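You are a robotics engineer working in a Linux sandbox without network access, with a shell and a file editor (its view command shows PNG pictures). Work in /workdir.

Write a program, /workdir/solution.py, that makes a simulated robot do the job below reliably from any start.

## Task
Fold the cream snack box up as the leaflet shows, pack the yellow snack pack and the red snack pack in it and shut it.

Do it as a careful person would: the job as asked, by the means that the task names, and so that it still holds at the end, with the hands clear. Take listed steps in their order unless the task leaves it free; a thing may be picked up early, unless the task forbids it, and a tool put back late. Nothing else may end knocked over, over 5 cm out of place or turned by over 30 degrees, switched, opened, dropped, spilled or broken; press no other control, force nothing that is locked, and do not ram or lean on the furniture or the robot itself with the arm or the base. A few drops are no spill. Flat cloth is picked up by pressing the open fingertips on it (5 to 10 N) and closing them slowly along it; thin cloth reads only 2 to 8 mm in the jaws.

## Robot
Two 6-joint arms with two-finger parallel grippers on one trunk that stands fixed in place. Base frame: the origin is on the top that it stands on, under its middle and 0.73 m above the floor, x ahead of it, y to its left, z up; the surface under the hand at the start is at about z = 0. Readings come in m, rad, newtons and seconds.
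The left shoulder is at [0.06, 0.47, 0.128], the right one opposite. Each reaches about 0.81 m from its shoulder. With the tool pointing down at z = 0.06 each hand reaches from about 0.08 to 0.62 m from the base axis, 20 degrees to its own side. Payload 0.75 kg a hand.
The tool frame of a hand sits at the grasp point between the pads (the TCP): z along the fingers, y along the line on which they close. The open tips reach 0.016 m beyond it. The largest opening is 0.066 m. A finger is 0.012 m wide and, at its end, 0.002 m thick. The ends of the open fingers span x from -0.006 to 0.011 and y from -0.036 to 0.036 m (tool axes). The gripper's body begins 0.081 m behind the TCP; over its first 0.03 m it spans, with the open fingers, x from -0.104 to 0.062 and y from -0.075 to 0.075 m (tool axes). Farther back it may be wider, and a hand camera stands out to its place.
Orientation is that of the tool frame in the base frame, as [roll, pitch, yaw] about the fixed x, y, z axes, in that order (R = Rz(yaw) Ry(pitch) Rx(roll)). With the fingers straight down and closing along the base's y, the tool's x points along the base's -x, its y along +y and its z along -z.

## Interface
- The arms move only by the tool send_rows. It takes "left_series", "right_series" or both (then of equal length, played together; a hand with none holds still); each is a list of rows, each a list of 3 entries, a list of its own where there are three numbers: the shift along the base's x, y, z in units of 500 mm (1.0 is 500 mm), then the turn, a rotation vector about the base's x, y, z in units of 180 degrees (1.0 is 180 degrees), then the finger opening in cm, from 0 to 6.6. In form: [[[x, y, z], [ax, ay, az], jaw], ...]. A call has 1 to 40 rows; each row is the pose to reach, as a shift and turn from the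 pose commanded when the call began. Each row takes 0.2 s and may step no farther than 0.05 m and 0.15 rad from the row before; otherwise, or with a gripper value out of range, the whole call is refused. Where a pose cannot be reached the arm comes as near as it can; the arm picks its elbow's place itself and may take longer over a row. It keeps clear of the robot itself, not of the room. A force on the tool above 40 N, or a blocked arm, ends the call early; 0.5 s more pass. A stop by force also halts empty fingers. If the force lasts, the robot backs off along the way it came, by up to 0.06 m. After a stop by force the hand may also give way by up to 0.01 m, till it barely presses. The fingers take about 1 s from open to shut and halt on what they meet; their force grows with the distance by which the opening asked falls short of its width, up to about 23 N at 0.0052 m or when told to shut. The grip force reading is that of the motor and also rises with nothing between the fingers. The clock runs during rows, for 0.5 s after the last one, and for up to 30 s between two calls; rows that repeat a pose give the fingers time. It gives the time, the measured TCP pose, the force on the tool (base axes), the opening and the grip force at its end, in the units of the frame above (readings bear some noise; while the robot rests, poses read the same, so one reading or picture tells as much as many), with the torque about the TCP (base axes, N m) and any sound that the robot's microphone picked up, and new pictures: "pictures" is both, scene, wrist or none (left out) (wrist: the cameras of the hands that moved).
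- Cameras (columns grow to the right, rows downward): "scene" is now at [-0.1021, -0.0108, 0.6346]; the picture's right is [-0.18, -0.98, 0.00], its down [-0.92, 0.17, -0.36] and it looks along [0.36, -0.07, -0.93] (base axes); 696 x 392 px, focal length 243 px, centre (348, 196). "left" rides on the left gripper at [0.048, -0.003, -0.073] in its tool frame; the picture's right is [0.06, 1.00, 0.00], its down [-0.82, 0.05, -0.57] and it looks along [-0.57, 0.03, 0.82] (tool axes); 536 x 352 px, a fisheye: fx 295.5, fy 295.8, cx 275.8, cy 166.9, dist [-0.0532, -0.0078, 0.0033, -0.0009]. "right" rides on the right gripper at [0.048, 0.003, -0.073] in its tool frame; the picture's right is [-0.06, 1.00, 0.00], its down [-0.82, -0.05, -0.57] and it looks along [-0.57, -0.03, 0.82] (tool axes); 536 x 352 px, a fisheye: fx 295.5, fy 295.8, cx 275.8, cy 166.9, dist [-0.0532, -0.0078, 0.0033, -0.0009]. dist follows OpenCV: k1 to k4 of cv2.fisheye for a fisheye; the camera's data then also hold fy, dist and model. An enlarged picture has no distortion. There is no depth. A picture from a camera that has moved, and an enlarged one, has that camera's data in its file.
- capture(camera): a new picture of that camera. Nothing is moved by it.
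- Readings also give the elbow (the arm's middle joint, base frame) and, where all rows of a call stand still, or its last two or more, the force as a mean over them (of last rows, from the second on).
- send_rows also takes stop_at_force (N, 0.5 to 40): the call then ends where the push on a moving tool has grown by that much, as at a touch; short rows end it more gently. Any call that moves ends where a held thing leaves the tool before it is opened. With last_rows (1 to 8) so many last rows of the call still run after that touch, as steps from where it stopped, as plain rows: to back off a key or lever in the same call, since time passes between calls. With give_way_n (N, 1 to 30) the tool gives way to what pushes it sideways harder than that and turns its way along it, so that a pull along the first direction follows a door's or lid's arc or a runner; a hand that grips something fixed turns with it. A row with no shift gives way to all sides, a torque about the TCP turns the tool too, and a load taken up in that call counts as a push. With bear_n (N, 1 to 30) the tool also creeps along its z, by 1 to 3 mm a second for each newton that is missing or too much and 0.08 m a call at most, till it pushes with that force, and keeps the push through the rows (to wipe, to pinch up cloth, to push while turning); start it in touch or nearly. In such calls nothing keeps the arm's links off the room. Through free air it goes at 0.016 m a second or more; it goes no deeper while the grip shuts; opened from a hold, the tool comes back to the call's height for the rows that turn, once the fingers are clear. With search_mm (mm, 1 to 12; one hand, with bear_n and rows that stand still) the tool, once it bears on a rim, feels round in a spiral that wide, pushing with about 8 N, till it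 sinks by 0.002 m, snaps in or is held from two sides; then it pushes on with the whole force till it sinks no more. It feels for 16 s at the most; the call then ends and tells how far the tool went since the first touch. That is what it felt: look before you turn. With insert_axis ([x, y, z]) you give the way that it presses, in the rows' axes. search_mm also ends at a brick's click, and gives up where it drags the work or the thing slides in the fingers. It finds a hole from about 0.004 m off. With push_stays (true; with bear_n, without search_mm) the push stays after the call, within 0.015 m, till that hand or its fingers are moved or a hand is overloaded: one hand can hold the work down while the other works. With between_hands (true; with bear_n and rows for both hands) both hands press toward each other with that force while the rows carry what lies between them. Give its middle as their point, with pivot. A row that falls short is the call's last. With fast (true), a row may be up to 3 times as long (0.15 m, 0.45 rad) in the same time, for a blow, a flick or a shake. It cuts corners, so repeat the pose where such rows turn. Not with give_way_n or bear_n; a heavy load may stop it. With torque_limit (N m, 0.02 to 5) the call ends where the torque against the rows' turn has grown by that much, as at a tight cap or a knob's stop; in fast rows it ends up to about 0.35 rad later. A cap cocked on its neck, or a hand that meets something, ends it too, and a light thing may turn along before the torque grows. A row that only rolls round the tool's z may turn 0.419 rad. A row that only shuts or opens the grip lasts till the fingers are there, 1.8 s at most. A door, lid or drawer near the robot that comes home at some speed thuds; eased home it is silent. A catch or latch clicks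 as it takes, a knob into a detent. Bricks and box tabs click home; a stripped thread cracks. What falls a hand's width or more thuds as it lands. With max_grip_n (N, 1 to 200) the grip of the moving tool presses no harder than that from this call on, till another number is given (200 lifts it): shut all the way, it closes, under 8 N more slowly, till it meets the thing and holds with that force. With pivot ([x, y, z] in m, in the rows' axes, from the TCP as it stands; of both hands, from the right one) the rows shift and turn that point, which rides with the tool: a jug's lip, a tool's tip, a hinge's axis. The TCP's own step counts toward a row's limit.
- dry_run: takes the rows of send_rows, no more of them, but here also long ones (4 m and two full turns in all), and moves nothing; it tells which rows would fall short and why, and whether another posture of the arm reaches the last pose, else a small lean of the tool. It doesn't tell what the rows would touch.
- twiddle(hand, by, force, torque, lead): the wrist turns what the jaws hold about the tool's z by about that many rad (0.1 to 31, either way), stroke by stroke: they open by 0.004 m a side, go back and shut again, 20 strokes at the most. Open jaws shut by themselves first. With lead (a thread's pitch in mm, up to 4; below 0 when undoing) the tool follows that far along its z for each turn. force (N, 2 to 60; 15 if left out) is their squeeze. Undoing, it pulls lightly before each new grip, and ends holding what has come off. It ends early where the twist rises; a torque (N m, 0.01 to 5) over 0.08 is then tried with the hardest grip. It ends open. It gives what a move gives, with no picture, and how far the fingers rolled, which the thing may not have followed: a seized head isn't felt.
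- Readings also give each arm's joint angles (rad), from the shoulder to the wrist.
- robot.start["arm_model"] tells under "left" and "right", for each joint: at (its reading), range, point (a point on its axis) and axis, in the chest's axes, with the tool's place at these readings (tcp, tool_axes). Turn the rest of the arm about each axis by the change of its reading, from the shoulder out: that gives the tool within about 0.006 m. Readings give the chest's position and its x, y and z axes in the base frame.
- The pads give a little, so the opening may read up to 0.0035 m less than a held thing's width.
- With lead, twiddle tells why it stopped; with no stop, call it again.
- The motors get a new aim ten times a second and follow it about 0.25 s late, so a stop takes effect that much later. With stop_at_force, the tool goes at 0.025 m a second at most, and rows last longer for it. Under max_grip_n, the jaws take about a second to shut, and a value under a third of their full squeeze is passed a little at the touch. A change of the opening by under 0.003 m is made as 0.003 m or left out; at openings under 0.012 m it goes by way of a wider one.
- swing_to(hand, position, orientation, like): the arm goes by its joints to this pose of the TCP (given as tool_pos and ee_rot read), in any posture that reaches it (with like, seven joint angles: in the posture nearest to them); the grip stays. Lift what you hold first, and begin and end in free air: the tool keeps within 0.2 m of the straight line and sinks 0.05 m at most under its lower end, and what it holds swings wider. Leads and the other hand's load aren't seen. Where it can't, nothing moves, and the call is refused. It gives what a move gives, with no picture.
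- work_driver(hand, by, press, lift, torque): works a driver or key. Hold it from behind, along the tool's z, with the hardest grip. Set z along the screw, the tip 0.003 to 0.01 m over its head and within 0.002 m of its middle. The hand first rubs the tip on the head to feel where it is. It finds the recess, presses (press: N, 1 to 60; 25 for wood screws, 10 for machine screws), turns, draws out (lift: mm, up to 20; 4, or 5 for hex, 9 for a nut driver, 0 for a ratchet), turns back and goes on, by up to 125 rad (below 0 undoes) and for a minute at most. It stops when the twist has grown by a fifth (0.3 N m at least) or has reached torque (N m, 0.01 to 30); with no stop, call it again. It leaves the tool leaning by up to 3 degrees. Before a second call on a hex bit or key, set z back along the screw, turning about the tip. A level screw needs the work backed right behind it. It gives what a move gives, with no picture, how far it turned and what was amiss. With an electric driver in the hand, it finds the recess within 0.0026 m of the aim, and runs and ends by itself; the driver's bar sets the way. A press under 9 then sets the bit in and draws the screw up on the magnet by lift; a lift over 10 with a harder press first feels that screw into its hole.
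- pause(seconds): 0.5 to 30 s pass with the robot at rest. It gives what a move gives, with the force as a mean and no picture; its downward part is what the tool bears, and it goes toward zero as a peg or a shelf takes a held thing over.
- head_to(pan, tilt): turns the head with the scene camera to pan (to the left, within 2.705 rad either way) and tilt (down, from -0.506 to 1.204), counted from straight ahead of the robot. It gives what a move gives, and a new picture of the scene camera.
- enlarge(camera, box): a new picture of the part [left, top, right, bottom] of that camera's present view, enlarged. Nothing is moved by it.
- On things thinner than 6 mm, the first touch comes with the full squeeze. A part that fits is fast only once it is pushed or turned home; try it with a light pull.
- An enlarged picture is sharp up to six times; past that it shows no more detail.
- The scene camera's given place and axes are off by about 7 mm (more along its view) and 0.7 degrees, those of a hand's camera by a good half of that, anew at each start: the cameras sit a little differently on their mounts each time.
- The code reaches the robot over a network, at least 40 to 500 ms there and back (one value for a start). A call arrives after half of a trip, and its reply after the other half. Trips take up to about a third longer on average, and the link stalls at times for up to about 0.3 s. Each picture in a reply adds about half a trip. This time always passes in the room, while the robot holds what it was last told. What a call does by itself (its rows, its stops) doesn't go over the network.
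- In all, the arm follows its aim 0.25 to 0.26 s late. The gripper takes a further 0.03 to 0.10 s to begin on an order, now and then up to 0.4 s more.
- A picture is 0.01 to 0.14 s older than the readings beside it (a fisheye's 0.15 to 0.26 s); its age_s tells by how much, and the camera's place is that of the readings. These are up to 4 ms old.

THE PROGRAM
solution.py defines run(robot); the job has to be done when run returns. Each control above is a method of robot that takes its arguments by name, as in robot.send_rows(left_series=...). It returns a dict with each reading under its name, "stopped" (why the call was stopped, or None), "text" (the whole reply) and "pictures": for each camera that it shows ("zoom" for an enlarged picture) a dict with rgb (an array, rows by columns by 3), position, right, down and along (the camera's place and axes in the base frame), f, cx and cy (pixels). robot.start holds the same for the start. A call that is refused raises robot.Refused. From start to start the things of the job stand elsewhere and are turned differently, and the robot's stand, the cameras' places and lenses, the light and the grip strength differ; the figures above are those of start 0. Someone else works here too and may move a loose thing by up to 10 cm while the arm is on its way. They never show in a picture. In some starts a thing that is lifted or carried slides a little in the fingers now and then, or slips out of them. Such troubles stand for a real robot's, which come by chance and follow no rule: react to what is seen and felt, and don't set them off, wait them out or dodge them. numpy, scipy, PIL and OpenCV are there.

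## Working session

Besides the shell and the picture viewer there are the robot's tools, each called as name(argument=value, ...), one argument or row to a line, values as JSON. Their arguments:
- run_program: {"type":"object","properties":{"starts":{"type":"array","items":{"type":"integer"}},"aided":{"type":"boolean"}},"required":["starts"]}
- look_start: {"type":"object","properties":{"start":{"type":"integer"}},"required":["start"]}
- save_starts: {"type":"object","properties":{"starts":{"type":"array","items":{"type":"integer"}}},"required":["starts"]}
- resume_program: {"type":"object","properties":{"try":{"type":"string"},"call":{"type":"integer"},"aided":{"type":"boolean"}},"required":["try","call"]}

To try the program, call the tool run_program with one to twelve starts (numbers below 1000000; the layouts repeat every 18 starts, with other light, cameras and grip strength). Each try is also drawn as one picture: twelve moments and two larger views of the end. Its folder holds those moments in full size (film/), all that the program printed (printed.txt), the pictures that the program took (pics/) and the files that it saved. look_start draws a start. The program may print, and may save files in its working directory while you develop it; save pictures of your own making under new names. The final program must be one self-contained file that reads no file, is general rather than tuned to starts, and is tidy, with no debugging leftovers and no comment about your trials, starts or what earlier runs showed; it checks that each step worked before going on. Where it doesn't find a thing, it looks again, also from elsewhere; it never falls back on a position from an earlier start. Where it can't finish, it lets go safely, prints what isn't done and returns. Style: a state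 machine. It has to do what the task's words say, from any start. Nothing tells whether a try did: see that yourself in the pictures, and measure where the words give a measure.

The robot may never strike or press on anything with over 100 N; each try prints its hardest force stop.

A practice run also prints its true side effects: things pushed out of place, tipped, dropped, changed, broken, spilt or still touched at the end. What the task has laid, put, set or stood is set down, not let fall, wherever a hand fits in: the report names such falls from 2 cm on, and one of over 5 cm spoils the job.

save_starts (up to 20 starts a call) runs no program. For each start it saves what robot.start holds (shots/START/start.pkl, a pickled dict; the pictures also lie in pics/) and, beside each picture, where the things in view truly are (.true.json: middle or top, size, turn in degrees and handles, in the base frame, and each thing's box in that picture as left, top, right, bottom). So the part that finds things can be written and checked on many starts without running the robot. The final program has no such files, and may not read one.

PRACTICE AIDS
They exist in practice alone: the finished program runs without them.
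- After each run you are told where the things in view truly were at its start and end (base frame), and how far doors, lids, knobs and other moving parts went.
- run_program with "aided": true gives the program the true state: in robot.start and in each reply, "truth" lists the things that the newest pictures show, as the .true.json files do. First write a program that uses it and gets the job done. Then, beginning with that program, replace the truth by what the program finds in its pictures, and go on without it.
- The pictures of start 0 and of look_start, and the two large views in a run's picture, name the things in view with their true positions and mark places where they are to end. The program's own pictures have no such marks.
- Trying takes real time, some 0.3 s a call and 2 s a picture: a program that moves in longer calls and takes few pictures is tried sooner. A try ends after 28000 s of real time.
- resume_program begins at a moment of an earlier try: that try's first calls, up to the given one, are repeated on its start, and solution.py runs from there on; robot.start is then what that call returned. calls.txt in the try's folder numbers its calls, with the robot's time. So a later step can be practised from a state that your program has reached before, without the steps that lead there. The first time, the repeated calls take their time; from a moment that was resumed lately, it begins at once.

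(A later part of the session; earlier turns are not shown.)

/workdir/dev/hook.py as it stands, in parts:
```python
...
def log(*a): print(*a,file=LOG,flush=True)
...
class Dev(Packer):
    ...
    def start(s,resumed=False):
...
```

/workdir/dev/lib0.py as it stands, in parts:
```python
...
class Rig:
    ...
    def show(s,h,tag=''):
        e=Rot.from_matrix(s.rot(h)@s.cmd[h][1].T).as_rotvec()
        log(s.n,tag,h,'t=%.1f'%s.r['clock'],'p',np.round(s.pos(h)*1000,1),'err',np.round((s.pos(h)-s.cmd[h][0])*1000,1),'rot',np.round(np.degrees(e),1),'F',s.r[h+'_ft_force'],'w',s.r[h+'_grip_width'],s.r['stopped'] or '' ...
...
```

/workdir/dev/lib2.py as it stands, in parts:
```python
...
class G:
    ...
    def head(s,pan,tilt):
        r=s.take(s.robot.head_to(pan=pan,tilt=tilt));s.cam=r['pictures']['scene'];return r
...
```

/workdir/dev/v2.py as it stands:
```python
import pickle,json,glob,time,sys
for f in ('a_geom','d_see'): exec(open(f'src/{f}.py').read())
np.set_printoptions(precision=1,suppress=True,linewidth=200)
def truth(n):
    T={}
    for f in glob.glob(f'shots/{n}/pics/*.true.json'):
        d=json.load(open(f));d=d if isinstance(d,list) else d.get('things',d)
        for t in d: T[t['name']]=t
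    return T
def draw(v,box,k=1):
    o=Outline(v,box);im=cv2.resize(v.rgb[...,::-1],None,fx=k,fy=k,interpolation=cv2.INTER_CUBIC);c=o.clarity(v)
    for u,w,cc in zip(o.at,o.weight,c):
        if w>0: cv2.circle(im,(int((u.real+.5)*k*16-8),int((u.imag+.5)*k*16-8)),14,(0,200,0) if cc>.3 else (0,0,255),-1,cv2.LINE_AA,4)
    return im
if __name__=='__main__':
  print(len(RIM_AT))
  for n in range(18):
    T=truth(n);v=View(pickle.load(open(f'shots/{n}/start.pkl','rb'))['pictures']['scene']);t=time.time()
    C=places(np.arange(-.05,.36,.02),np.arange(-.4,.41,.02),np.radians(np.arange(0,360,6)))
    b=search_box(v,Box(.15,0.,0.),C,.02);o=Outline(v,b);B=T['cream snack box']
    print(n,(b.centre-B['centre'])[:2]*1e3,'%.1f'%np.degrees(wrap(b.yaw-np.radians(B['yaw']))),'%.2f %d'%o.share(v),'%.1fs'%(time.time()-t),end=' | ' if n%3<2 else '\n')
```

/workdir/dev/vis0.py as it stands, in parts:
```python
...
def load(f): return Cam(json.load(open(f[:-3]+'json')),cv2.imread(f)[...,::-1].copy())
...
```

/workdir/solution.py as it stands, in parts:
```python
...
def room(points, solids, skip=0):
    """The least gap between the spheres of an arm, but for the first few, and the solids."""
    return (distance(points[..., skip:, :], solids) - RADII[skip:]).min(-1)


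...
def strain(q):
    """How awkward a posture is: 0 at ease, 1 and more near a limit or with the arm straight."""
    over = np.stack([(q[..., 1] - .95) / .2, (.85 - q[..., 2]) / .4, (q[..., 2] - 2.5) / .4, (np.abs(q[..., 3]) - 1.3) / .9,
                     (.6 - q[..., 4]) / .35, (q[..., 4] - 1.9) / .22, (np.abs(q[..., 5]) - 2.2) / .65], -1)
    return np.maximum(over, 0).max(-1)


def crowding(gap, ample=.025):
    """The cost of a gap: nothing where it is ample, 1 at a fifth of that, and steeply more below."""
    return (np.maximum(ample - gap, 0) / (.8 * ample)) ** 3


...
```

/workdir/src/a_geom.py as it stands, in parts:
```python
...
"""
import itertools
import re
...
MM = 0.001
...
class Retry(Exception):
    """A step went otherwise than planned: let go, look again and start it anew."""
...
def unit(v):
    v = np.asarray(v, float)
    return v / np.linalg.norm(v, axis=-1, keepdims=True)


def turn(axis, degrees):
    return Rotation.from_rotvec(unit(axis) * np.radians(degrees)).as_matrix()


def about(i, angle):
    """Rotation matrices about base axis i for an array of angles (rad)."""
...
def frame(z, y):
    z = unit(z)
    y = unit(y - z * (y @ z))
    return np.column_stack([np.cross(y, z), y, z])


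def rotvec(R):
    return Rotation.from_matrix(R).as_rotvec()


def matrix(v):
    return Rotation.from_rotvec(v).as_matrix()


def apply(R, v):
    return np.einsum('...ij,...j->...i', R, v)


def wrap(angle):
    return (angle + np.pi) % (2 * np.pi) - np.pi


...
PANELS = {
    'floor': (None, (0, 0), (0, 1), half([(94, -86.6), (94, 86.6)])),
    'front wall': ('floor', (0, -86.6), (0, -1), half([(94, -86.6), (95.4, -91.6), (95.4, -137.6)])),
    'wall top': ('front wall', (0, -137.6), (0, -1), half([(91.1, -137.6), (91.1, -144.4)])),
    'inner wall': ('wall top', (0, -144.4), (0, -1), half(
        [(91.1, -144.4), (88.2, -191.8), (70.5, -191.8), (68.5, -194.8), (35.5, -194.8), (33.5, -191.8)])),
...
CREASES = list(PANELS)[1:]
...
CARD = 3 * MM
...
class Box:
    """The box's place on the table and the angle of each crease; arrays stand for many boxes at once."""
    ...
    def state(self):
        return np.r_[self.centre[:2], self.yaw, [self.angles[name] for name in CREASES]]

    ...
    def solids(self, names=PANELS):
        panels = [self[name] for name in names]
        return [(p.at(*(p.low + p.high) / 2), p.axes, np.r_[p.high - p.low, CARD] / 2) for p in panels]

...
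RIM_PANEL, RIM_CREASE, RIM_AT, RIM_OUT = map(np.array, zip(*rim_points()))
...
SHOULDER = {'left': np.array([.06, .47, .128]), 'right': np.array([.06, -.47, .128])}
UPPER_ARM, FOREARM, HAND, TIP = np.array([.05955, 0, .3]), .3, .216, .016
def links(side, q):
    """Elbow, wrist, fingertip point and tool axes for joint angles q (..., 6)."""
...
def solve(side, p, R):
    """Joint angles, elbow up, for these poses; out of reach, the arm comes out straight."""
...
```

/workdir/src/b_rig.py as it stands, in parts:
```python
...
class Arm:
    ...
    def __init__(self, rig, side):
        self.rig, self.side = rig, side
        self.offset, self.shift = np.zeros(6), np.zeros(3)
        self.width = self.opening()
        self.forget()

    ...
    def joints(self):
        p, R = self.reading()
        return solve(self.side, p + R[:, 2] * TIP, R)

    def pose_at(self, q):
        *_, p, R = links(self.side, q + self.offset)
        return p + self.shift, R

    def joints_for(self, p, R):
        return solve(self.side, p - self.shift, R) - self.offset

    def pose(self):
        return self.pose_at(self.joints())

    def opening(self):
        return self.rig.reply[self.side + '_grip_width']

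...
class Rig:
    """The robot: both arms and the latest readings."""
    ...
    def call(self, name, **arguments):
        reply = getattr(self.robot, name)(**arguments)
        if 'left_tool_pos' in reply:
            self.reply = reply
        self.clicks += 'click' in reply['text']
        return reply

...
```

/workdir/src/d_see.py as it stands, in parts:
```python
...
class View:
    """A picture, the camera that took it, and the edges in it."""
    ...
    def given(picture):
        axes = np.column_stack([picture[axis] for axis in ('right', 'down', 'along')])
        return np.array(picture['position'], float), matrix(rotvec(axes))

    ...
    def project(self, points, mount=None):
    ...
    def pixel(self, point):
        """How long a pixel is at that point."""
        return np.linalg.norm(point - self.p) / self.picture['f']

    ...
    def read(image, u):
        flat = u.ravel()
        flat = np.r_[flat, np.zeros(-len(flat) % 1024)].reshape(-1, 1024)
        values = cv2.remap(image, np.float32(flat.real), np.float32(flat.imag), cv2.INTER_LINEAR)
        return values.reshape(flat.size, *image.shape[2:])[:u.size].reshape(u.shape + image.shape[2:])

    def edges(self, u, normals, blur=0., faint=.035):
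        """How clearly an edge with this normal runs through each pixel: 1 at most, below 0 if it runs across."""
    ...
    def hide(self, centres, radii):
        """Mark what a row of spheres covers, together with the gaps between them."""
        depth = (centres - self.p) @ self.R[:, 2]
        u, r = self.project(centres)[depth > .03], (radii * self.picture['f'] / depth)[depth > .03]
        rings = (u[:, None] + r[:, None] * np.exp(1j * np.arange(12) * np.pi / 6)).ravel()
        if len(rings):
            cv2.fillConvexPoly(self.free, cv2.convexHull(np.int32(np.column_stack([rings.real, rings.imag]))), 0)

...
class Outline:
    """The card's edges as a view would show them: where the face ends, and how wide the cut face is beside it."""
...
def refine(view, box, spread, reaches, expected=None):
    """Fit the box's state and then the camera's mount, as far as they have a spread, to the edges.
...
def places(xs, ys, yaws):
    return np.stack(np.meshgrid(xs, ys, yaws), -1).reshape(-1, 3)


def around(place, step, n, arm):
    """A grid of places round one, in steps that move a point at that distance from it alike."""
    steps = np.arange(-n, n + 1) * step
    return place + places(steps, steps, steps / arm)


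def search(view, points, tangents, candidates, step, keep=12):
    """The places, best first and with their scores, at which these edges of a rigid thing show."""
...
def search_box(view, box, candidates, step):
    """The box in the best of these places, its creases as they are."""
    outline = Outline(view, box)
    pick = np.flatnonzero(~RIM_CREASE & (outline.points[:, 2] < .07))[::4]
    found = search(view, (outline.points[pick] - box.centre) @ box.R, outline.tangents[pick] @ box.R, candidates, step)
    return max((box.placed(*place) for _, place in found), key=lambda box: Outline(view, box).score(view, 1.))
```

View /workdir/pics/a.png

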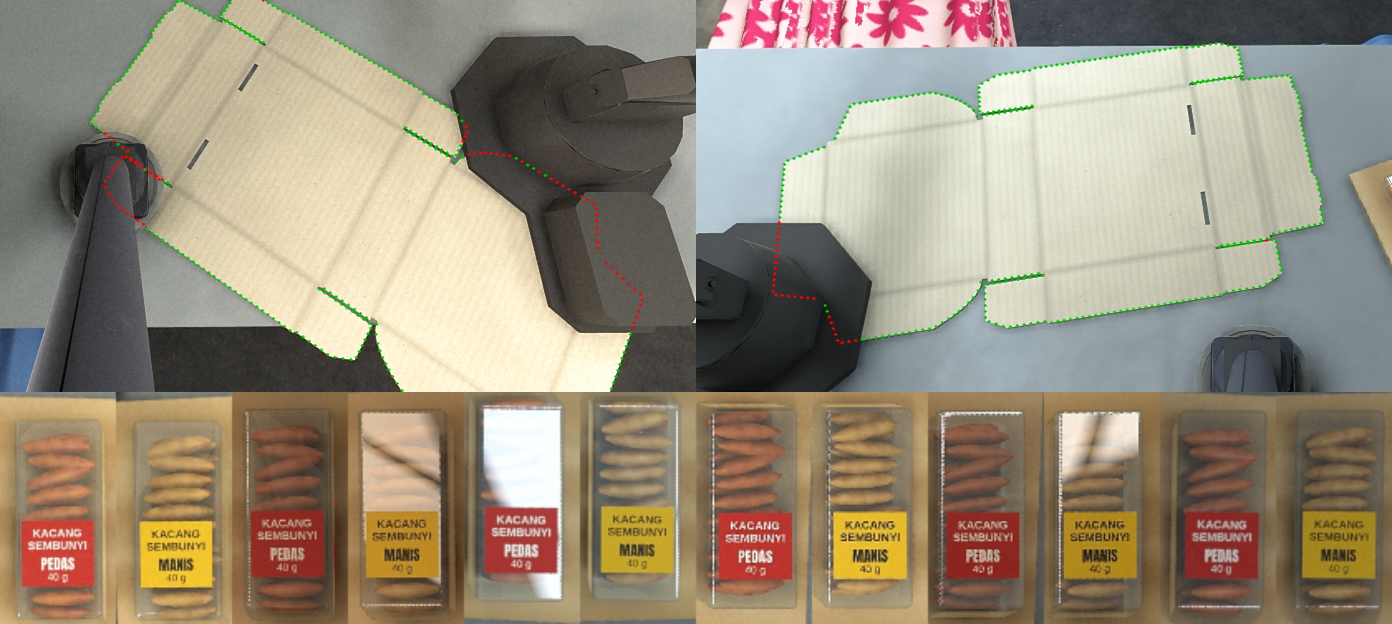

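```bash
cd /workdir; cat > src/c_plan.py <<'E'


# ---------------------------------------------------------------- keeping clear
# Arms are rows of spheres; everything else is a solid: (centre, axes, half sizes).

FINGER = np.array([(5, 15, 9), (9, 32, 14), (14, 52, 19), (16, 75, 22)]) * MM
BODY = np.array([(0, y, -104, 22) for y in (-56, -28, 0, 28, 56)] + [
    (46, 0, -92, 22), (35, 0, -122, 20), (-82, 0, -138, 30), (-45, 0, -130, 25),
    (0, 0, -135, 36), (0, 0, -172, 36), (0, 0, -210, 38)]) * MM
FOREARM_AT, UPPER_AT = np.linspace(.13, 1, 7)[:, None], np.array([[.5], [.75]])
RADII = np.r_[np.repeat(FINGER[:, 2], 2), BODY[:, 3], [.035] * len(FOREARM_AT), [.05] * len(UPPER_AT)]
ENDS, FINGERS, WHOLE_HAND = 6, 2 * len(FINGER), 2 * len(FINGER) + len(BODY)
HOVER = .07

POSTS = [(0, 0, .053, .06)] + [(x, y, .102, .025) for x, y, _ in SHOULDER.values()]
ROBOT = [(Z * .1, np.eye(3), np.array([.03, .03, .1])), (np.array([-.05, 0, .37]), turn(Y, -11.5), np.array([.016, .016, .26]))] + [
    (np.array([x + ahead, y, z]), np.eye(3), np.array(size)) for x, y, _ in SHOULDER.values()
    for ahead, z, size in ((0, .06, (.062, .062, .1)), (-.14, .02, (.07, .055, .06)))]


def hand_spheres(p, R, width):
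    local = np.vstack([[(0, s * (width / 2 + y), -d) for y, d, _ in FINGER for s in (1, -1)], BODY[:, :3]])
    return p[..., None, :] + local @ np.swapaxes(R, -1, -2)


def spheres(side, q, width):
    elbow, wrist, tip, R = links(side, q)
    elbow, wrist = elbow[..., None, :], wrist[..., None, :]
    return np.concatenate([hand_spheres(tip, R, width), wrist + (elbow - wrist) * FOREARM_AT,
                           SHOULDER[side] + (elbow - SHOULDER[side]) * UPPER_AT], -2)


def outside(*excess):
    """The distance from a body, given by how much its size is exceeded along each axis; below zero inside."""
    return np.sqrt(sum(np.maximum(d, 0) ** 2 for d in excess)) + np.minimum(np.maximum.reduce(excess), 0)


def distance(points, solids):
    """From each point to the nearest solid."""
    flat, nearest = points.reshape(-1, 3).T, np.full(points.shape[:-1], 1.).ravel()
    for centre, axes, size in solids:
        nearest = np.minimum(nearest, outside(*np.abs(axes.T @ flat - (centre @ axes)[:, None]) - size[:, None]))
    return nearest.reshape(points.shape[:-1])


def from_robot(points):
    x, y, z = np.moveaxis(points, -1, 0)
    return np.minimum.reduce([distance(points, ROBOT)] + [outside(np.hypot(x - a, y - b) - radius, z - top) for a, b, radius, top in POSTS])


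def room(points, solids, skip=0):
    """The least gap between the spheres of an arm, but for the first few, and the solids."""
    return (distance(points[..., skip:, :], solids) - RADII[skip:points.shape[-2]]).min(-1)


def headroom(points):
    """The least gap between an arm and the table, but for the ends of the fingers."""
    return (points[..., ENDS:, 2] - RADII[ENDS:points.shape[-2]]).min(-1) + 3 * MM


def fixed_room(points, solids):
    """The least gap to the robot's own body and to the things that are to stay put."""
    return np.minimum((from_robot(points[..., :-len(UPPER_AT), :]) - RADII[:-len(UPPER_AT)]).min(-1), room(points, solids))


def between(a, b):
    """The least gap between two arms or hands."""
    squares = (a * a).sum(-1)[..., None] + (b * b).sum(-1)[..., None, :] - 2 * a @ np.swapaxes(b, -1, -2)
    radii = RADII[:a.shape[-2]].astype(a.dtype)
    return (np.sqrt(np.abs(squares)) - (radii[:, None] + radii)).min((-1, -2))


def strain(q):
    """How awkward a posture is: 0 at ease, 1 and more near a limit or with the arm straight."""
    q = np.moveaxis(q, -1, 0)
    return np.maximum.reduce([0 * q[0], (q[1] - .95) / .2, (.85 - q[2]) / .4, (q[2] - 2.5) / .4, (np.abs(q[3]) - 1.3) / .9,
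                              (.6 - q[4]) / .35, (q[4] - 1.9) / .22, (np.abs(q[5]) - 2.2) / .65])


def crowding(gap, ample=.025):
    """The cost of a gap: nothing where it is ample, 1 at a fifth of that, and steeply more below."""
    return (np.maximum(ample - gap, 0) / (.8 * ample)) ** 3


# ---------------------------------------------------------------- who does what, and where

def leaning():
    """Orientations of a hand that is used as a plain poker, and their costs."""
    ways = np.array([(tilt, azimuth, roll) for tilt in (0, 18, 34, 48) for azimuth in (range(0, 360, 30) if tilt else [0])
                     for roll in range(0, 360, 60)])
    return np.array([turn(turn(Z, azimuth) @ X, tilt) @ turn(Z, roll) @ frame(-Z, Y) for tilt, azimuth, roll in ways]), .15 * (ways[:, 0] / 45) ** 2


POKERS = leaning()


def astride(outward, leans=(0,), best=0, tilts=(-44, -32, -18, 0, 18, 32, 44), weight=.2):
    """Orientations with the jaws across a crease, tilted along it and leaning outward from it, and their costs."""
    ways, crease = np.array(list(itertools.product((1, -1), tilts, leans))), np.cross(outward, Z)
    tools = [turn(crease, -lean) @ turn(outward, tilt) @ frame(-Z, outward * flip) for flip, tilt, lean in ways]
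    return np.array(tools), weight * (ways[:, 1] / 45) ** 2 + .01 * np.abs(ways[:, 2] - best)


Key = collections.namedtuple('Key', 'p box turn', defaults=[np.eye(3)])
Part = collections.namedtuple('Part', 'arm label R')


class Role:
    """The ways in which a hand could do its part of a step, and what they cost wherever the box stands.

    A stroke is (label, keys, orientations, their costs). A key is a point that the hand passes, the box as it
    then is, and by what the hand has turned. The fingers may touch the `touched` panels and the `handled` things.
    A helper `meets` the leading hand at pairs of keys; if none are given, it stays at its first key.
    """

    def __init__(self, strokes, width, touched, handled=(), meets=None):
        self.width, self.touched, self.handled, self.meets, self.gaps = width, touched, handled, meets, {}
        self.labels, self.boxes = [stroke[0] for stroke in strokes], [key.box for key in strokes[0][1]]
        self.stroke = np.concatenate([np.full(len(stroke[2]), i) for i, stroke in enumerate(strokes)])
        self.plain = np.concatenate([stroke[2] for stroke in strokes])
        points = np.array([[key.p for key in keys] + [keys[0].p + HOVER * Z] for _, keys, _, _ in strokes])
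        turns = np.array([[key.turn for key in keys + keys[:1]] for _, keys, _, _ in strokes])
        self.points, self.tools = points.swapaxes(0, 1)[:, self.stroke], turns.swapaxes(0, 1)[:, self.stroke] @ self.plain
        self.hands = np.float32(hand_spheres(self.points, self.tools, width))
        self.solids = [(box.solids([name for name in PANELS if name not in touched]), box.solids(touched)) for box in self.boxes]
        gap = np.min([np.minimum(room(hand, rest) + 3 * MM, room(hand, handles, FINGERS))
                      for hand, (rest, handles) in zip(self.hands, self.solids)], 0)
        self.cost = np.concatenate([stroke[3] for stroke in strokes]) + crowding(gap, .015) + crowding(headroom(self.hands).min(0), .018)
        self.ways = np.flatnonzero(self.cost < self.cost.min() + 3)

    def postures(self, arm, ways, R, t):
        """The joint angles at the keys, and the cost so far, were the box turned and shifted like this."""
        R, t = R[..., None, None, :, :], t[..., None, None, :]
        q = solve(arm.side, apply(R, self.points[:, ways]) + t, R @ self.tools[:, ways])
        return q, self.cost[ways] + 2 * strain(q).max(-2) ** 3

    def price(self, arm, ways, R, t, world):
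        """The whole cost of each of these ways, and the arm's spheres at the keys."""
        q, cost = self.postures(arm, ways, R, t)
        at = spheres(arm.side, q, self.width)
        limbs = np.min([room((points - t) @ R, rest + handles, WHOLE_HAND) for points, (rest, handles) in zip(at, self.solids)], 0)
        return cost + crowding(np.minimum(fixed_room(at, world.but(*self.handled)).min(0), limbs)), at

    def meetings(self, lead):
        return self.meets or [(key, 0) for key in range(len(lead.points))]

    def clash(self, lead, way):
        """What each of this helper's ways costs beside one way of the leading hand."""
        if way not in self.gaps:
            self.gaps[way] = np.min([between(self.hands[k, self.ways], lead.hands[i, way]) for i, k in self.meetings(lead)], 0)
        return crowding(self.gaps[way], .035)


def cast(world, roles, R=np.eye(3), t=np.zeros(3), bound=np.inf, jointly=lambda lead, helper: 0.):
    """Give the leading role to one arm and the helpers' to the other; returns the cost and their parts."""
    (lead, *helpers), best = roles, (bound, None)
    for arm in world.rig.arms:
        other = world.rig.other(arm)
        ways = cheapest(lead, lead.ways, lead.postures(arm, lead.ways, R, t)[1], 120, best[0])
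        if not len(ways):
            continue
        costs, at = lead.price(arm, ways, R, t, world)
        rough = [helper.postures(other, helper.ways, R, t)[1] for helper in helpers if costs.min() < best[0]]
        for i in cheapest(lead, ways, costs, 18, best[0], True):
            cost, parts = costs[i], [Part(arm, lead.labels[lead.stroke[ways[i]]], lead.plain[ways[i]])]
            for helper, estimate in zip(helpers, rough):
                if cost >= best[0]:
                    break
                extra = np.array([jointly(parts[0].label, label) for label in helper.labels])[helper.stroke]
                picks = cheapest(helper, helper.ways, estimate + helper.clash(lead, ways[i]) + extra[helper.ways], 45, best[0] - cost)
                if not len(picks):
                    cost = np.inf
                    break
                more, there = helper.price(other, picks, R, t, world)
                more += extra[picks] + crowding(np.min([between(there[k], at[j, i]) for j, k in helper.meetings(lead)], 0), .035)
                pick = picks[np.argmin(more)]
                cost, parts = cost + more.min(), parts + [Part(other, helper.labels[helper.stroke[pick]], helper.plain[pick])]
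            if cost < best[0]:
                best = cost, parts
    return best


def cheapest(role, ways, costs, count, bound, indices=False):
    """About so many of these ways, cheapest first, with a fair share for each stroke."""
    order = np.argsort(costs)
    order = order[costs[order] < bound]
    strokes = role.stroke[ways[order]]
    rank = (np.cumsum(strokes[:, None] == np.arange(len(role.labels)), 0))[np.arange(len(order)), strokes]
    order = order[np.sort(np.argsort(rank, kind='stable')[:count])]
    return order if indices else ways[order]
E
cat > src/e_eyes.py <<'E'


# ---------------------------------------------------------------- finding the other things

PACK, BOARD, LEAFLET = np.array([54, 122, 22]) * MM, np.array([190, 170, 9]) * MM, np.array([420, 193, 265]) * MM
LABEL, LABEL_OFF = np.array([44, 40]) * MM, 21 * MM
LABEL_LINES = np.array([(14.5, 12.5, 2.5), (18, 4, 2.5), (11, -6.5, 4), (7, -15, 2.5)]) * MM  # half length, height, half height
COLOURS = {'yellow': lambda r, g, b: np.minimum(r, g) - b - 1.5 * np.maximum(r - g - .3, 0), 'red': lambda r, g, b: r - np.maximum(g, b)}


def polygon(corners, spacing, closed=True):
    """Points along the sides of a polygon, and the tangents there."""
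    corners = np.array(corners, float)
    sides = [(a, b, int(np.linalg.norm(b - a) / spacing)) for a, b in zip(corners, np.roll(corners, -1, 0))][:None if closed else -1]
    return (np.vstack([a + (b - a) * (np.arange(n)[:, None] + .5) / n for a, b, n in sides]),
            np.vstack([np.tile(unit(b - a), (n, 1)) for a, b, n in sides]))


SHAPES = {'board': polygon(np.array([(-.5, -.5, 1), (.5, -.5, 1), (.5, .5, 1), (-.5, .5, 1)]) * BOARD, .012),
          'leaflet': polygon(np.array([(-.5, -.05, .9), (-.5, -.5, 0), (.5, -.5, 0), (.5, -.05, .9)]) * LEAFLET, .012, False),
          'edge': polygon([(0, -.5, 0), (0, .5, 0)], .012, False)}


def solids_of(name, place):
    centre, R = place * [1, 1, 0], about(2, place[2])
    if name == 'board':
        return [(centre + Z * BOARD[2] / 2, R, BOARD / 2)]
    slope, size = np.degrees(np.arctan2(LEAFLET[1] / 2, LEAFLET[2])), np.array([LEAFLET[0], 6 * MM, np.hypot(LEAFLET[1] / 2, LEAFLET[2])])
    return [(centre + R @ (LEAFLET * [0, s / 4, .5]), R @ turn(X, s * slope), size / 2) for s in (1, -1)]


def colourful(rgb, colour):
    return COLOURS[colour](*np.moveaxis(np.log(rgb + np.float32(12)), -1, 0))


def labels(view, colour, on_table):
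    """Points of the table's area at which a label of this colour may lie, likeliest first."""
    rgb, points = view.top(np.array([.15, 0, .028]), .55, 3 * MM)
    level = cv2.GaussianBlur(colourful(rgb, colour), (0, 0), 3.5) * (on_table(points) > 0)
    peaks = np.argwhere((level == cv2.dilate(level, np.ones((21, 21)))) & (level > .4))
    return [points[i, j] for i, j in sorted(peaks, key=lambda peak: -level[tuple(peak)])[:4]]


def read_label(view, colour, near):
    """The pack whose label lies near this point, at its height, as a solid; None if there is none."""
    step = .5 * MM
    rgb, points = view.top(near, .06, step)
    level = colourful(rgb, colour)
    peak = np.quantile(level, .95)
    mask = cv2.morphologyEx(np.uint8(level > .72 * peak), cv2.MORPH_CLOSE, np.ones((5, 5)))
    outlines = cv2.findContours(mask, cv2.RETR_EXTERNAL, cv2.CHAIN_APPROX_NONE)[0]
    if peak < .6 or not outlines:
        return None
    mask = cv2.drawContours(0 * mask, [max(outlines, key=cv2.contourArea)], 0, 1, -1)
    pixels = np.argwhere(cv2.morphologyEx(mask, cv2.MORPH_OPEN, cv2.getStructuringElement(cv2.MORPH_ELLIPSE, (17, 17))))
    if not .8 < len(pixels) * step ** 2 / LABEL.prod() < 1.25:
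        return None
    offsets = (pixels - pixels.mean(0)) @ [step, 1j * step]
    yaws = np.angle(-(offsets ** 4).sum()) / 4 + np.arange(4) * np.pi / 2
    ink, local = -level[tuple(pixels.T)], offsets * np.exp(-1j * yaws)[:, None]
    inner = np.abs(np.stack([local[0].real, local[0].imag])).max(0) < 18 * MM
    text = np.any([(np.abs(local.real) < length) & (np.abs(local.imag - y) < height) for length, y, height in LABEL_LINES], 0)
    match = [np.corrcoef(ink[inner], lines[inner])[0, 1] for lines in text]
    R = about(2, yaws[np.argmax(match)])
    return (points[tuple(pixels.T)].mean(0) + R @ [0, LABEL_OFF, -PACK[2] / 2], R, PACK / 2) if max(match) > .25 else None


# ---------------------------------------------------------------- what is known of the scene

HEAD_TILT = 1.2
PLACE_SPREAD = np.array([.01, .01, .05])
CALIBRATION_SPREAD = np.r_[[.04] * 6, [.012] * 3, [.003] * 3, [.008] * 3]


class World:
    """The box, the solids of the other things and the table's edges, kept up by looking."""

    def __init__(self, rig):
        self.rig, self.box, self.things, self.spots, self.edges = rig, None, {}, {}, []
        self.mount, self.head = np.zeros(6), None

    def but(self, *names):
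        return [solid for name, solids in self.things.items() if name not in names for solid in solids]

    def on_table(self, points):
        """How far inside the table's edges each point lies."""
        return np.min([np.ones(points.shape[:-1])] + [limit - points @ normal for normal, limit in self.edges], 0)

    def head_view(self, picture):
        view = View(picture)
        view.p, view.R = view.pose(self.mount)
        view.hide(np.array([(0, 0, .02), (0, 0, .12)]), np.array([.057, .04]))
        view.hide(np.array([(0, 0, .12), (-.08, 0, .52)]), np.array([.03, .024]))
        for arm in self.rig.arms:
            at = spheres(arm.side, arm.joints() + arm.offset, arm.opening()) + arm.shift
            shoulder, elbow = SHOULDER[arm.side], at[-len(UPPER_AT) - 1]
            view.hide(np.array([shoulder * [1, 1, 0], shoulder]), np.array([.1, .065]))
            view.hide(np.array([shoulder, elbow]), np.array([.06, .05]))
            for part in slice(0, FINGERS, 2), slice(1, FINGERS, 2), slice(FINGERS, WHOLE_HAND), slice(WHOLE_HAND - 1, -len(UPPER_AT)):
                view.hide(at[part], RADII[part] + 3 * MM)
        return view

    def wide(self, pan=None):
        reply = self.rig.call('capture', camera='scene') if pan is None else self.rig.call('head_to', pan=pan, tilt=HEAD_TILT)
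        self.head = self.head_view(reply['pictures']['scene'])
        return self.head

    def zoom(self, points, margin):
        u, size = self.head.project(points), self.head.rgb.shape[1::-1]
        u, margin = np.column_stack([u.real, u.imag]), margin / self.head.pixel(points.mean(0))
        low = np.clip(u.min(0) - margin, 0, np.subtract(size, 40))
        corners = np.r_[low, np.clip(u.max(0) + margin, low + 40, size)]
        return self.head_view(self.rig.call('enlarge', camera='scene', box=[int(v) for v in corners])['pictures']['zoom'])

    def hand_picture(self, arm):
        """A picture of the hand's camera, and where that camera is said to sit from the fingertips."""
        self.rig.call('pause', seconds=.5)
        picture = self.rig.call('capture', camera=arm.side)['pictures'][arm.side]
        (p, R), (eye, axes) = arm.reading(), View.given(picture)
        return picture, (eye - p) @ R - Z * TIP, R.T @ axes

    def hand_view(self, arm):
        (picture, eye, axes), (p, R) = self.hand_picture(arm), arm.pose()
        view = View(picture, p + R @ eye, R @ axes)
        view.p, view.R = view.pose(arm.mount)
        return view, (arm.joints(), eye, axes)

    def find_blank(self):
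        """Find the flat blank, and take the head camera's true height and tilt from it."""
        anywhere = places(np.arange(-.05, .4, .015), np.arange(-.42, .43, .015), np.radians(np.arange(0, 360, 5)))
        for pan in 0, .5, -.5:
            box = search_box(self.wide(pan), Box(.15, 0., 0.), anywhere, .015)
            if Outline(self.head, box).share(self.head)[0] > .65:
                self.wide(0)
                view, fixed = self.zoom(box.corners(), .025), np.zeros(len(CREASES))
                box, _ = refine(view, box, np.r_[PLACE_SPREAD * 9, fixed, np.zeros(6)], (12, 8, 5))
                box, _ = refine(view, box, np.r_[PLACE_SPREAD * 9, fixed, .005, .005, .008, .01, .01, .01], (8, 5, 3, 2, 2))
                if Outline(view, box).share(view)[0] > .75:
                    p, R = View.given(view.picture)
                    self.box, self.mount = box, np.r_[(view.p - p) @ R, rotvec(R.T @ view.R)]
                    return
        raise Retry('the flat box is nowhere to be seen')

    def find_surroundings(self):
        view, self.things, self.spots, self.edges = self.wide(), {}, {}, []
        for side in 0, np.pi:
            bearings = side + np.radians(np.arange(-30, 31, 1.5))
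            lines = np.array([(d * np.cos(a), d * np.sin(a), a) for a in bearings for d in np.arange(.05, .6, .01)])
            for score, place in search(view, *SHAPES['edge'], lines, .01, 3):
                normal = about(2, place[2]) @ X
                if score > .55 and self.box.centre @ normal < place[:2] @ normal[:2] - .05:
                    self.edges.append((normal, place[:2] @ normal[:2]))
        ahead = places(np.arange(.25, .65, .012), np.arange(-.55, .55, .012), np.radians(np.arange(-130, -49, 4)))
        self.find_thing(view, 'leaflet', ahead)
        for colour in COLOURS:
            self.find_pack(colour)
        near = [self.things[colour][0][0] for colour in COLOURS]
        self.find_thing(view, 'board', places([0], [0], np.radians(np.arange(0, 180, 5)))[:, None]
                        + around(np.mean(near, 0), .012, 10, np.inf)[::21] * [1, 1, 0])

    def find_thing(self, view, name, candidates):
        """Take the best of these places for the thing, if it is clearly better than the one known."""
        (score, place), *_ = search(view, *SHAPES[name], candidates.reshape(-1, 3), .012, 4)
        known = search(view, *SHAPES[name], self.spots[name][None], 3 * MM, 1)[0][0] if name in self.spots else 0
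        if score > max(.55, known + .2):
            self.spots[name], self.things[name] = place, solids_of(name, place)
        return score

    def rest_height(self, point):
        """How high the face lies on which a pack at this point rests."""
        if self.in_box(point, 0):
            return CARD
        return BOARD[2] * ('board' not in self.things or distance(point * [1, 1, 0], self.things['board']) < .01)

    def in_box(self, point, margin):
        return bool((np.abs((point - self.box.centre) @ self.box.R)[:2] < np.array([.094, .085]) - margin).all())

    def find_pack(self, colour):
        for pan in None, .5, -.5:
            for point in labels(self.wide(pan), colour, self.on_table):
                point = point * [1, 1, 0] + Z * (self.rest_height(point) + PACK[2])
                pack = read_label(self.zoom(point[None], .07), colour, point)
                if pack:
                    self.things[colour] = [pack]
                    return pan and self.wide(0)
        self.wide(0)
        raise Retry(f'the {colour} snack pack is nowhere to be seen')

    def viewpoints(self, arm, count):
        """Postures, as unlike as may be, from which the hand's camera sees much of the flat blank."""
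        _, eye, axes = self.hand_picture(arm)
        aims = np.array([self.box.at(x, y) for x in (-70, 0, 70) for y in (-130, -50, 50)])
        R = np.repeat(POKERS[0], 2 * len(aims), 0)
        gaze = R @ axes[:, 2]
        cameras = np.tile(np.repeat(aims, 2, 0), (len(POKERS[0]), 1)) - gaze * np.tile([[.22], [.3]], (len(R) // 2, 1))
        tips = cameras - R @ eye
        q = solve(arm.side, tips, R)
        at, rim = spheres(arm.side, q, 0.), self.box.rim()[0][~RIM_CREASE][::3]
        seen = (apply(unit(rim - cameras[:, None]), gaze) > .8).mean(1)
        q = q[(strain(q) < .6) & (tips[:, 2] > .06) & (gaze[:, 2] < -.7) & (seen > .3)
              & (np.minimum(fixed_room(at, self.but()), headroom(at)) > .045)]
        if len(q) < count:
            raise Retry('a hand cannot get a view of the box')
        scaled, picks = q * [1.5, 1.5, 1.5, .8, 1, .4], [np.argmin(np.linalg.norm(q - q.mean(0), axis=1))]
        while len(picks) < count:
            picks.append(np.argmax(np.linalg.norm(scaled[:, None] - scaled[picks], axis=-1).min(1)))
        return q[picks]

    def sight(self, arm):
        """Where the hand's camera truly is, told by the flat blank in its picture; None if it doesn't show."""
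        view, reading = self.hand_view(arm)
        seeming = search_box(view, self.box, around(self.box.state()[:3], .008, 6, .25), .008)
        back = self.box.R @ seeming.R.T
        view.p, view.R = self.box.centre + back @ (view.p - seeming.centre), back @ view.R
        _, information = refine(view, self.box, np.r_[np.zeros(3 + len(CREASES)), [.02] * 3, [.08] * 3], (14, 10, 7, 5, 3, 2, 2))
        share, points = Outline(view, self.box).share(view)
        if share > .5 and share * points > 50:
            spread = np.linalg.inv(information) / 2 + np.diag([.4 * MM] * 3 + [.002] * 3) ** 2
            return *reading, view.p, view.R, np.linalg.inv(np.linalg.cholesky(spread))


def calibrate(arm, sights):
    """Fit the offsets of the arm's joints, base and camera to its sights; returns how badly each is met."""
    q, eye, axes, seen_at, seen_axes, weights = map(np.array, zip(*sights))

    def misses(x):
        *_, p, R = links(arm.side, q + x[:6])
        p, R = p + x[6:9] + apply(R, eye + axes @ x[9:12]), R @ axes @ matrix(x[12:])
        back = np.swapaxes(seen_axes, 1, 2)
        return apply(weights, np.hstack([apply(back, p - seen_at), rotvec(back @ R)]))

    x = least_squares(lambda x: np.r_[misses(x).ravel(), x / CALIBRATION_SPREAD], np.r_[arm.offset, arm.shift, arm.mount],
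                      loss='soft_l1', f_scale=2, x_scale=CALIBRATION_SPREAD).x
    held = arm.joints_for(arm.p, arm.R)
    arm.offset, arm.shift, arm.mount = np.split(x, [6, 9])
    arm.p, arm.R = arm.pose_at(held)
    return np.sqrt((misses(x) ** 2).mean(1))
E
sed -i 's/^import itertools/import collections\nimport itertools/' src/a_geom.py
sed -i 's/self.offset, self.shift = np.zeros(6), np.zeros(3)/self.offset, self.shift, self.mount = np.zeros(6), np.zeros(3), np.zeros(6)/' src/b_rig.py
cat > dev/v4.py <<'E'
exec(open('dev/v2.py').read().split("if __name__")[0])
for f in ('b_rig','c_plan','e_eyes'): exec(open(f'src/{f}.py').read())
import types
S=[(n,pickle.load(open(f'runs/074_start{n}/data.pkl','rb'))) for n in (4,5,8,13,14,15)]
for n,D in S+[(n,None) for n in range(18)]:
    st=pickle.load(open(f'shots/{n}/start.pkl','rb'));T=D['T'] if D else truth(n);pic=D['scene'] if D else st['pictures']['scene']
    w=World(Rig(types.SimpleNamespace(start=D['reply'] if D else st)));v=w.head_view(pic);t=time.time();B=T['cream snack box']
    anywhere = places(np.arange(-.05, .4, .015), np.arange(-.42, .43, .015), np.radians(np.arange(0, 360, 5)))
    b=w.box=search_box(v,Box(.15,0.,0.),anywhere,.015);o=[n,'%.0f %.2f'%(np.linalg.norm(b.centre-B['centre'])*1e3,Outline(v,b).share(v)[0])]
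    for side in 0,np.pi:
        lines=np.array([(d*np.cos(a),d*np.sin(a),a) for a in side+np.radians(np.arange(-30,31,1.5)) for d in np.arange(.05,.6,.01)])
        o+=['E']+['%.2f:%.0f/%.0f'%(s,1e3*(p[0]*np.cos(p[2])+p[1]*np.sin(p[2])),np.degrees(p[2])) for s,p in search(v,*SHAPES['edge'],lines,.01,3)[:2]]
    s=w.find_thing(v,'leaflet',places(np.arange(.25,.65,.012),np.arange(-.55,.55,.012),np.radians(np.arange(-130,-49,4))));L=T.get('box leaflet')
    o+=['leaf %.2f'%s,(w.spots['leaflet']-np.r_[L['centre'][:2],np.radians(L['yaw'])])*[1e3,1e3,57] if L and 'leaflet' in w.spots else '']
    c=(np.array(T['red snack pack']['centre'])+T['yellow snack pack']['centre'])/2
    s=w.find_thing(v,'board',places([0],[0],np.radians(np.arange(0,180,5)))[:,None]+around(c+[.03,.02,0],.012,10,np.inf)[::21]*[1,1,0])
    o+=['bd %.2f'%s,'%.0f'%(1e3*np.linalg.norm(w.spots['board'][:2]-c[:2])) if 'board' in w.spots else '']
    for k in COLOURS:
        P=T[k+' snack pack'];l=np.array(P['centre'])+about(2,np.radians(P['yaw']))@[0,-.021,.011]
        o+=[k[0],[int(np.linalg.norm(p-l)*1e3) for p in labels(v,k,w.on_table)][:3]]
        if D:
            r=read_label(View(D['packs']),k,l)
            o+=[r and ((r[0]-P['centre'])[:2]*1e3,round(np.degrees(wrap(np.arctan2(r[1][1,0],r[1][0,0])-np.radians(P['yaw']))),1))]
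    print(*o,'%.0fs'%(time.time()-t))
E
python3 dev/v4.py 2>&1 | sed -E 's/array|np.float64//g; s/ +/ /g'
```

```text
4 3 0.79 E 0.43:314/4 0.43:313/4 E 0.48:131/181 0.25:28/149 leaf 0.82 [7.5 6.5 1. ] bd 0.85 6 y [7] (([-3.7, 4.8]), (0.3)) r [635, 548, 709] (([-3. , 4.8]), (0.6)) 2s
5 388 0.48 E 0.84:329/1 0.53:541/2 E 0.32:109/186 0.26:49/211 leaf 0.51 bd 0.93 2 y [5] (([1.7, 2.9]), (0.8)) r [752, 655, 799] (([1.1, 2. ]), (0.5)) 2s
8 22 0.66 E 0.84:397/1 0.82:398/1 E 0.32:50/206 0.27:106/174 leaf 0.53 bd 0.80 19 y [22] (([ 13.4, -16.3]), (-0.5)) r [714, 812, 29] (([ 15.9, -15.9]), (-0.3)) 2s
13 13 0.83 E 0.44:286/0 0.43:287/-0 E 0.76:126/180 0.21:94/191 leaf 0.73 [ 2.5 12. 0.5] bd 0.88 7 y [8] (([0.5, 7.1]), (0.0)) r [873, 677, 4] (([0.4, 6.4]), (0.0)) 2s
14 13 0.86 E 0.62:339/0 0.41:536/-5 E 0.26:279/166 0.21:49/208 leaf 0.47 bd 0.87 10 y [7] (([7.4, 4.8]), (0.2)) r [961, 906, 802] (([7. , 4.9]), (-0.2)) 2s
15 2 0.82 E 0.42:383/5 0.42:382/5 E 0.62:82/180 0.62:81/179 leaf 0.75 [ 4. 1.5 -0.1] bd 0.92 2 y [5] (([1.7, 0.9]), (-0.8)) r [10, 587] (([1.4, 0.6]), (-0.8)) 2s
0 5 0.89 E 0.44:369/-2 0.44:368/-2 E 0.65:85/180 0.33:70/191 leaf 0.75 [ 2. -1. 0.2] bd 0.90 2 y [3] r [711, 767, 841] 2s
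1 3 0.80 E 0.41:400/-9 0.41:400/-9 E 0.49:84/180 0.17:75/178 leaf 0.77 [6. 1. 0.6] bd 0.91 5 y [6] r [918, 15] 2s
2 5 0.77 E 0.42:380/-7 0.34:286/-15 E 0.24:80/181 0.18:164/172 leaf 0.66 [10.5 -0.5 0.9] bd 0.88 3 y [8] r [903, 889, 850] 2s
3 13 0.81 E 0.43:321/11 0.43:319/11 E 0.43:74/180 0.14:49/152 leaf 0.80 [ 10. -11. 0.1] bd 0.61 17 y [14] r [697, 836, 770] 2s
4 3 0.79 E 0.42:313/4 0.41:313/4 E 0.45:131/181 0.20:30/150 leaf 0.80 [7.5 6.5 1. ] bd 0.85 5 y [7] r [7, 531] 2s
5 3 0.87 E 0.80:328/1 0.62:327/-0 E 0.30:108/186 0.23:44/210 leaf 0.52 bd 0.93 2 y [5] r [746, 652, 797] 2s
6 16 0.92 E 0.38:261/-4 0.35:369/5 E 0.60:65/179 0.44:67/180 leaf 0.78 [24.5 -3.5 -0.3] bd 0.83 21 y [21] r [19, 736, 515] 2s
7 9 0.87 E 0.43:361/3 0.41:358/4 E 0.59:73/180 0.23:34/188 leaf 0.70 [11.5 3.5 0.5] bd 0.88 8 y [11] r [858, 771, 10] 2s
8 23 0.65 E 0.82:397/1 0.81:397/0 E 0.31:47/206 0.28:105/174 leaf 0.50 bd 0.79 19 y [22] r [713, 26, 634] 2s
9 6 0.93 E 0.37:359/-3 0.30:341/0 E 0.59:78/180 0.25:68/190 leaf 0.59 [1.5 0.5 0.2] bd 0.69 15 y [12] r [843, 750, 789] 2s
10 12 0.88 E 0.42:341/3 0.42:340/3 E 0.52:88/180 0.24:77/188 leaf 0.74 [-7.5 3.5 -0.2] bd 0.90 9 y [7] r [14] 2s
11 19 0.81 E 0.42:384/-4 0.42:385/-4 E 0.55:88/180 0.19:82/188 leaf 0.59 [ -5. -14.5 0.9] bd 0.74 24 y [20] r [18] 2s
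12 9 0.81 E 0.40:297/1 0.34:306/-13 E 0.77:134/180 0.17:67/152 leaf 0.78 [-3.5 6.5 -0.1] bd 0.62 6 y [8] r [764, 629, 4] 2s
13 10 0.89 E 0.42:287/0 0.42:287/0 E 0.73:124/180 0.23:94/191 leaf 0.71 [ 4. 10.5 0.5] bd 0.67 7 y [11] r [888, 843, 898] 2s
14 11 0.84 E 0.55:521/1 0.55:520/1 E 0.19:141/166 0.14:30/206 leaf 0.47 bd 0.87 11 y [9] r [8, 911, 668] 2s
15 2 0.81 E 0.42:382/5 0.40:378/5 E 0.61:81/179 0.61:82/180 leaf 0.83 [ 4. 0. -0.1] bd 0.93 2 y [3] r [10] 2s
16 9 0.79 E 0.44:320/0 0.44:320/-0 E 0.61:84/180 0.29:93/185 leaf 0.81 [ 2. -5.5 0.5] bd 0.64 9 y [6] r [824, 883, 781] 2s
17 8 0.79 E 0.42:390/-0 0.42:390/-0 E 0.54:86/180 0.17:48/154 leaf 0.81 [-3.5 -4. -0.5] bd 0.74 5 y [5] r [839, 708, 787] 2s
```

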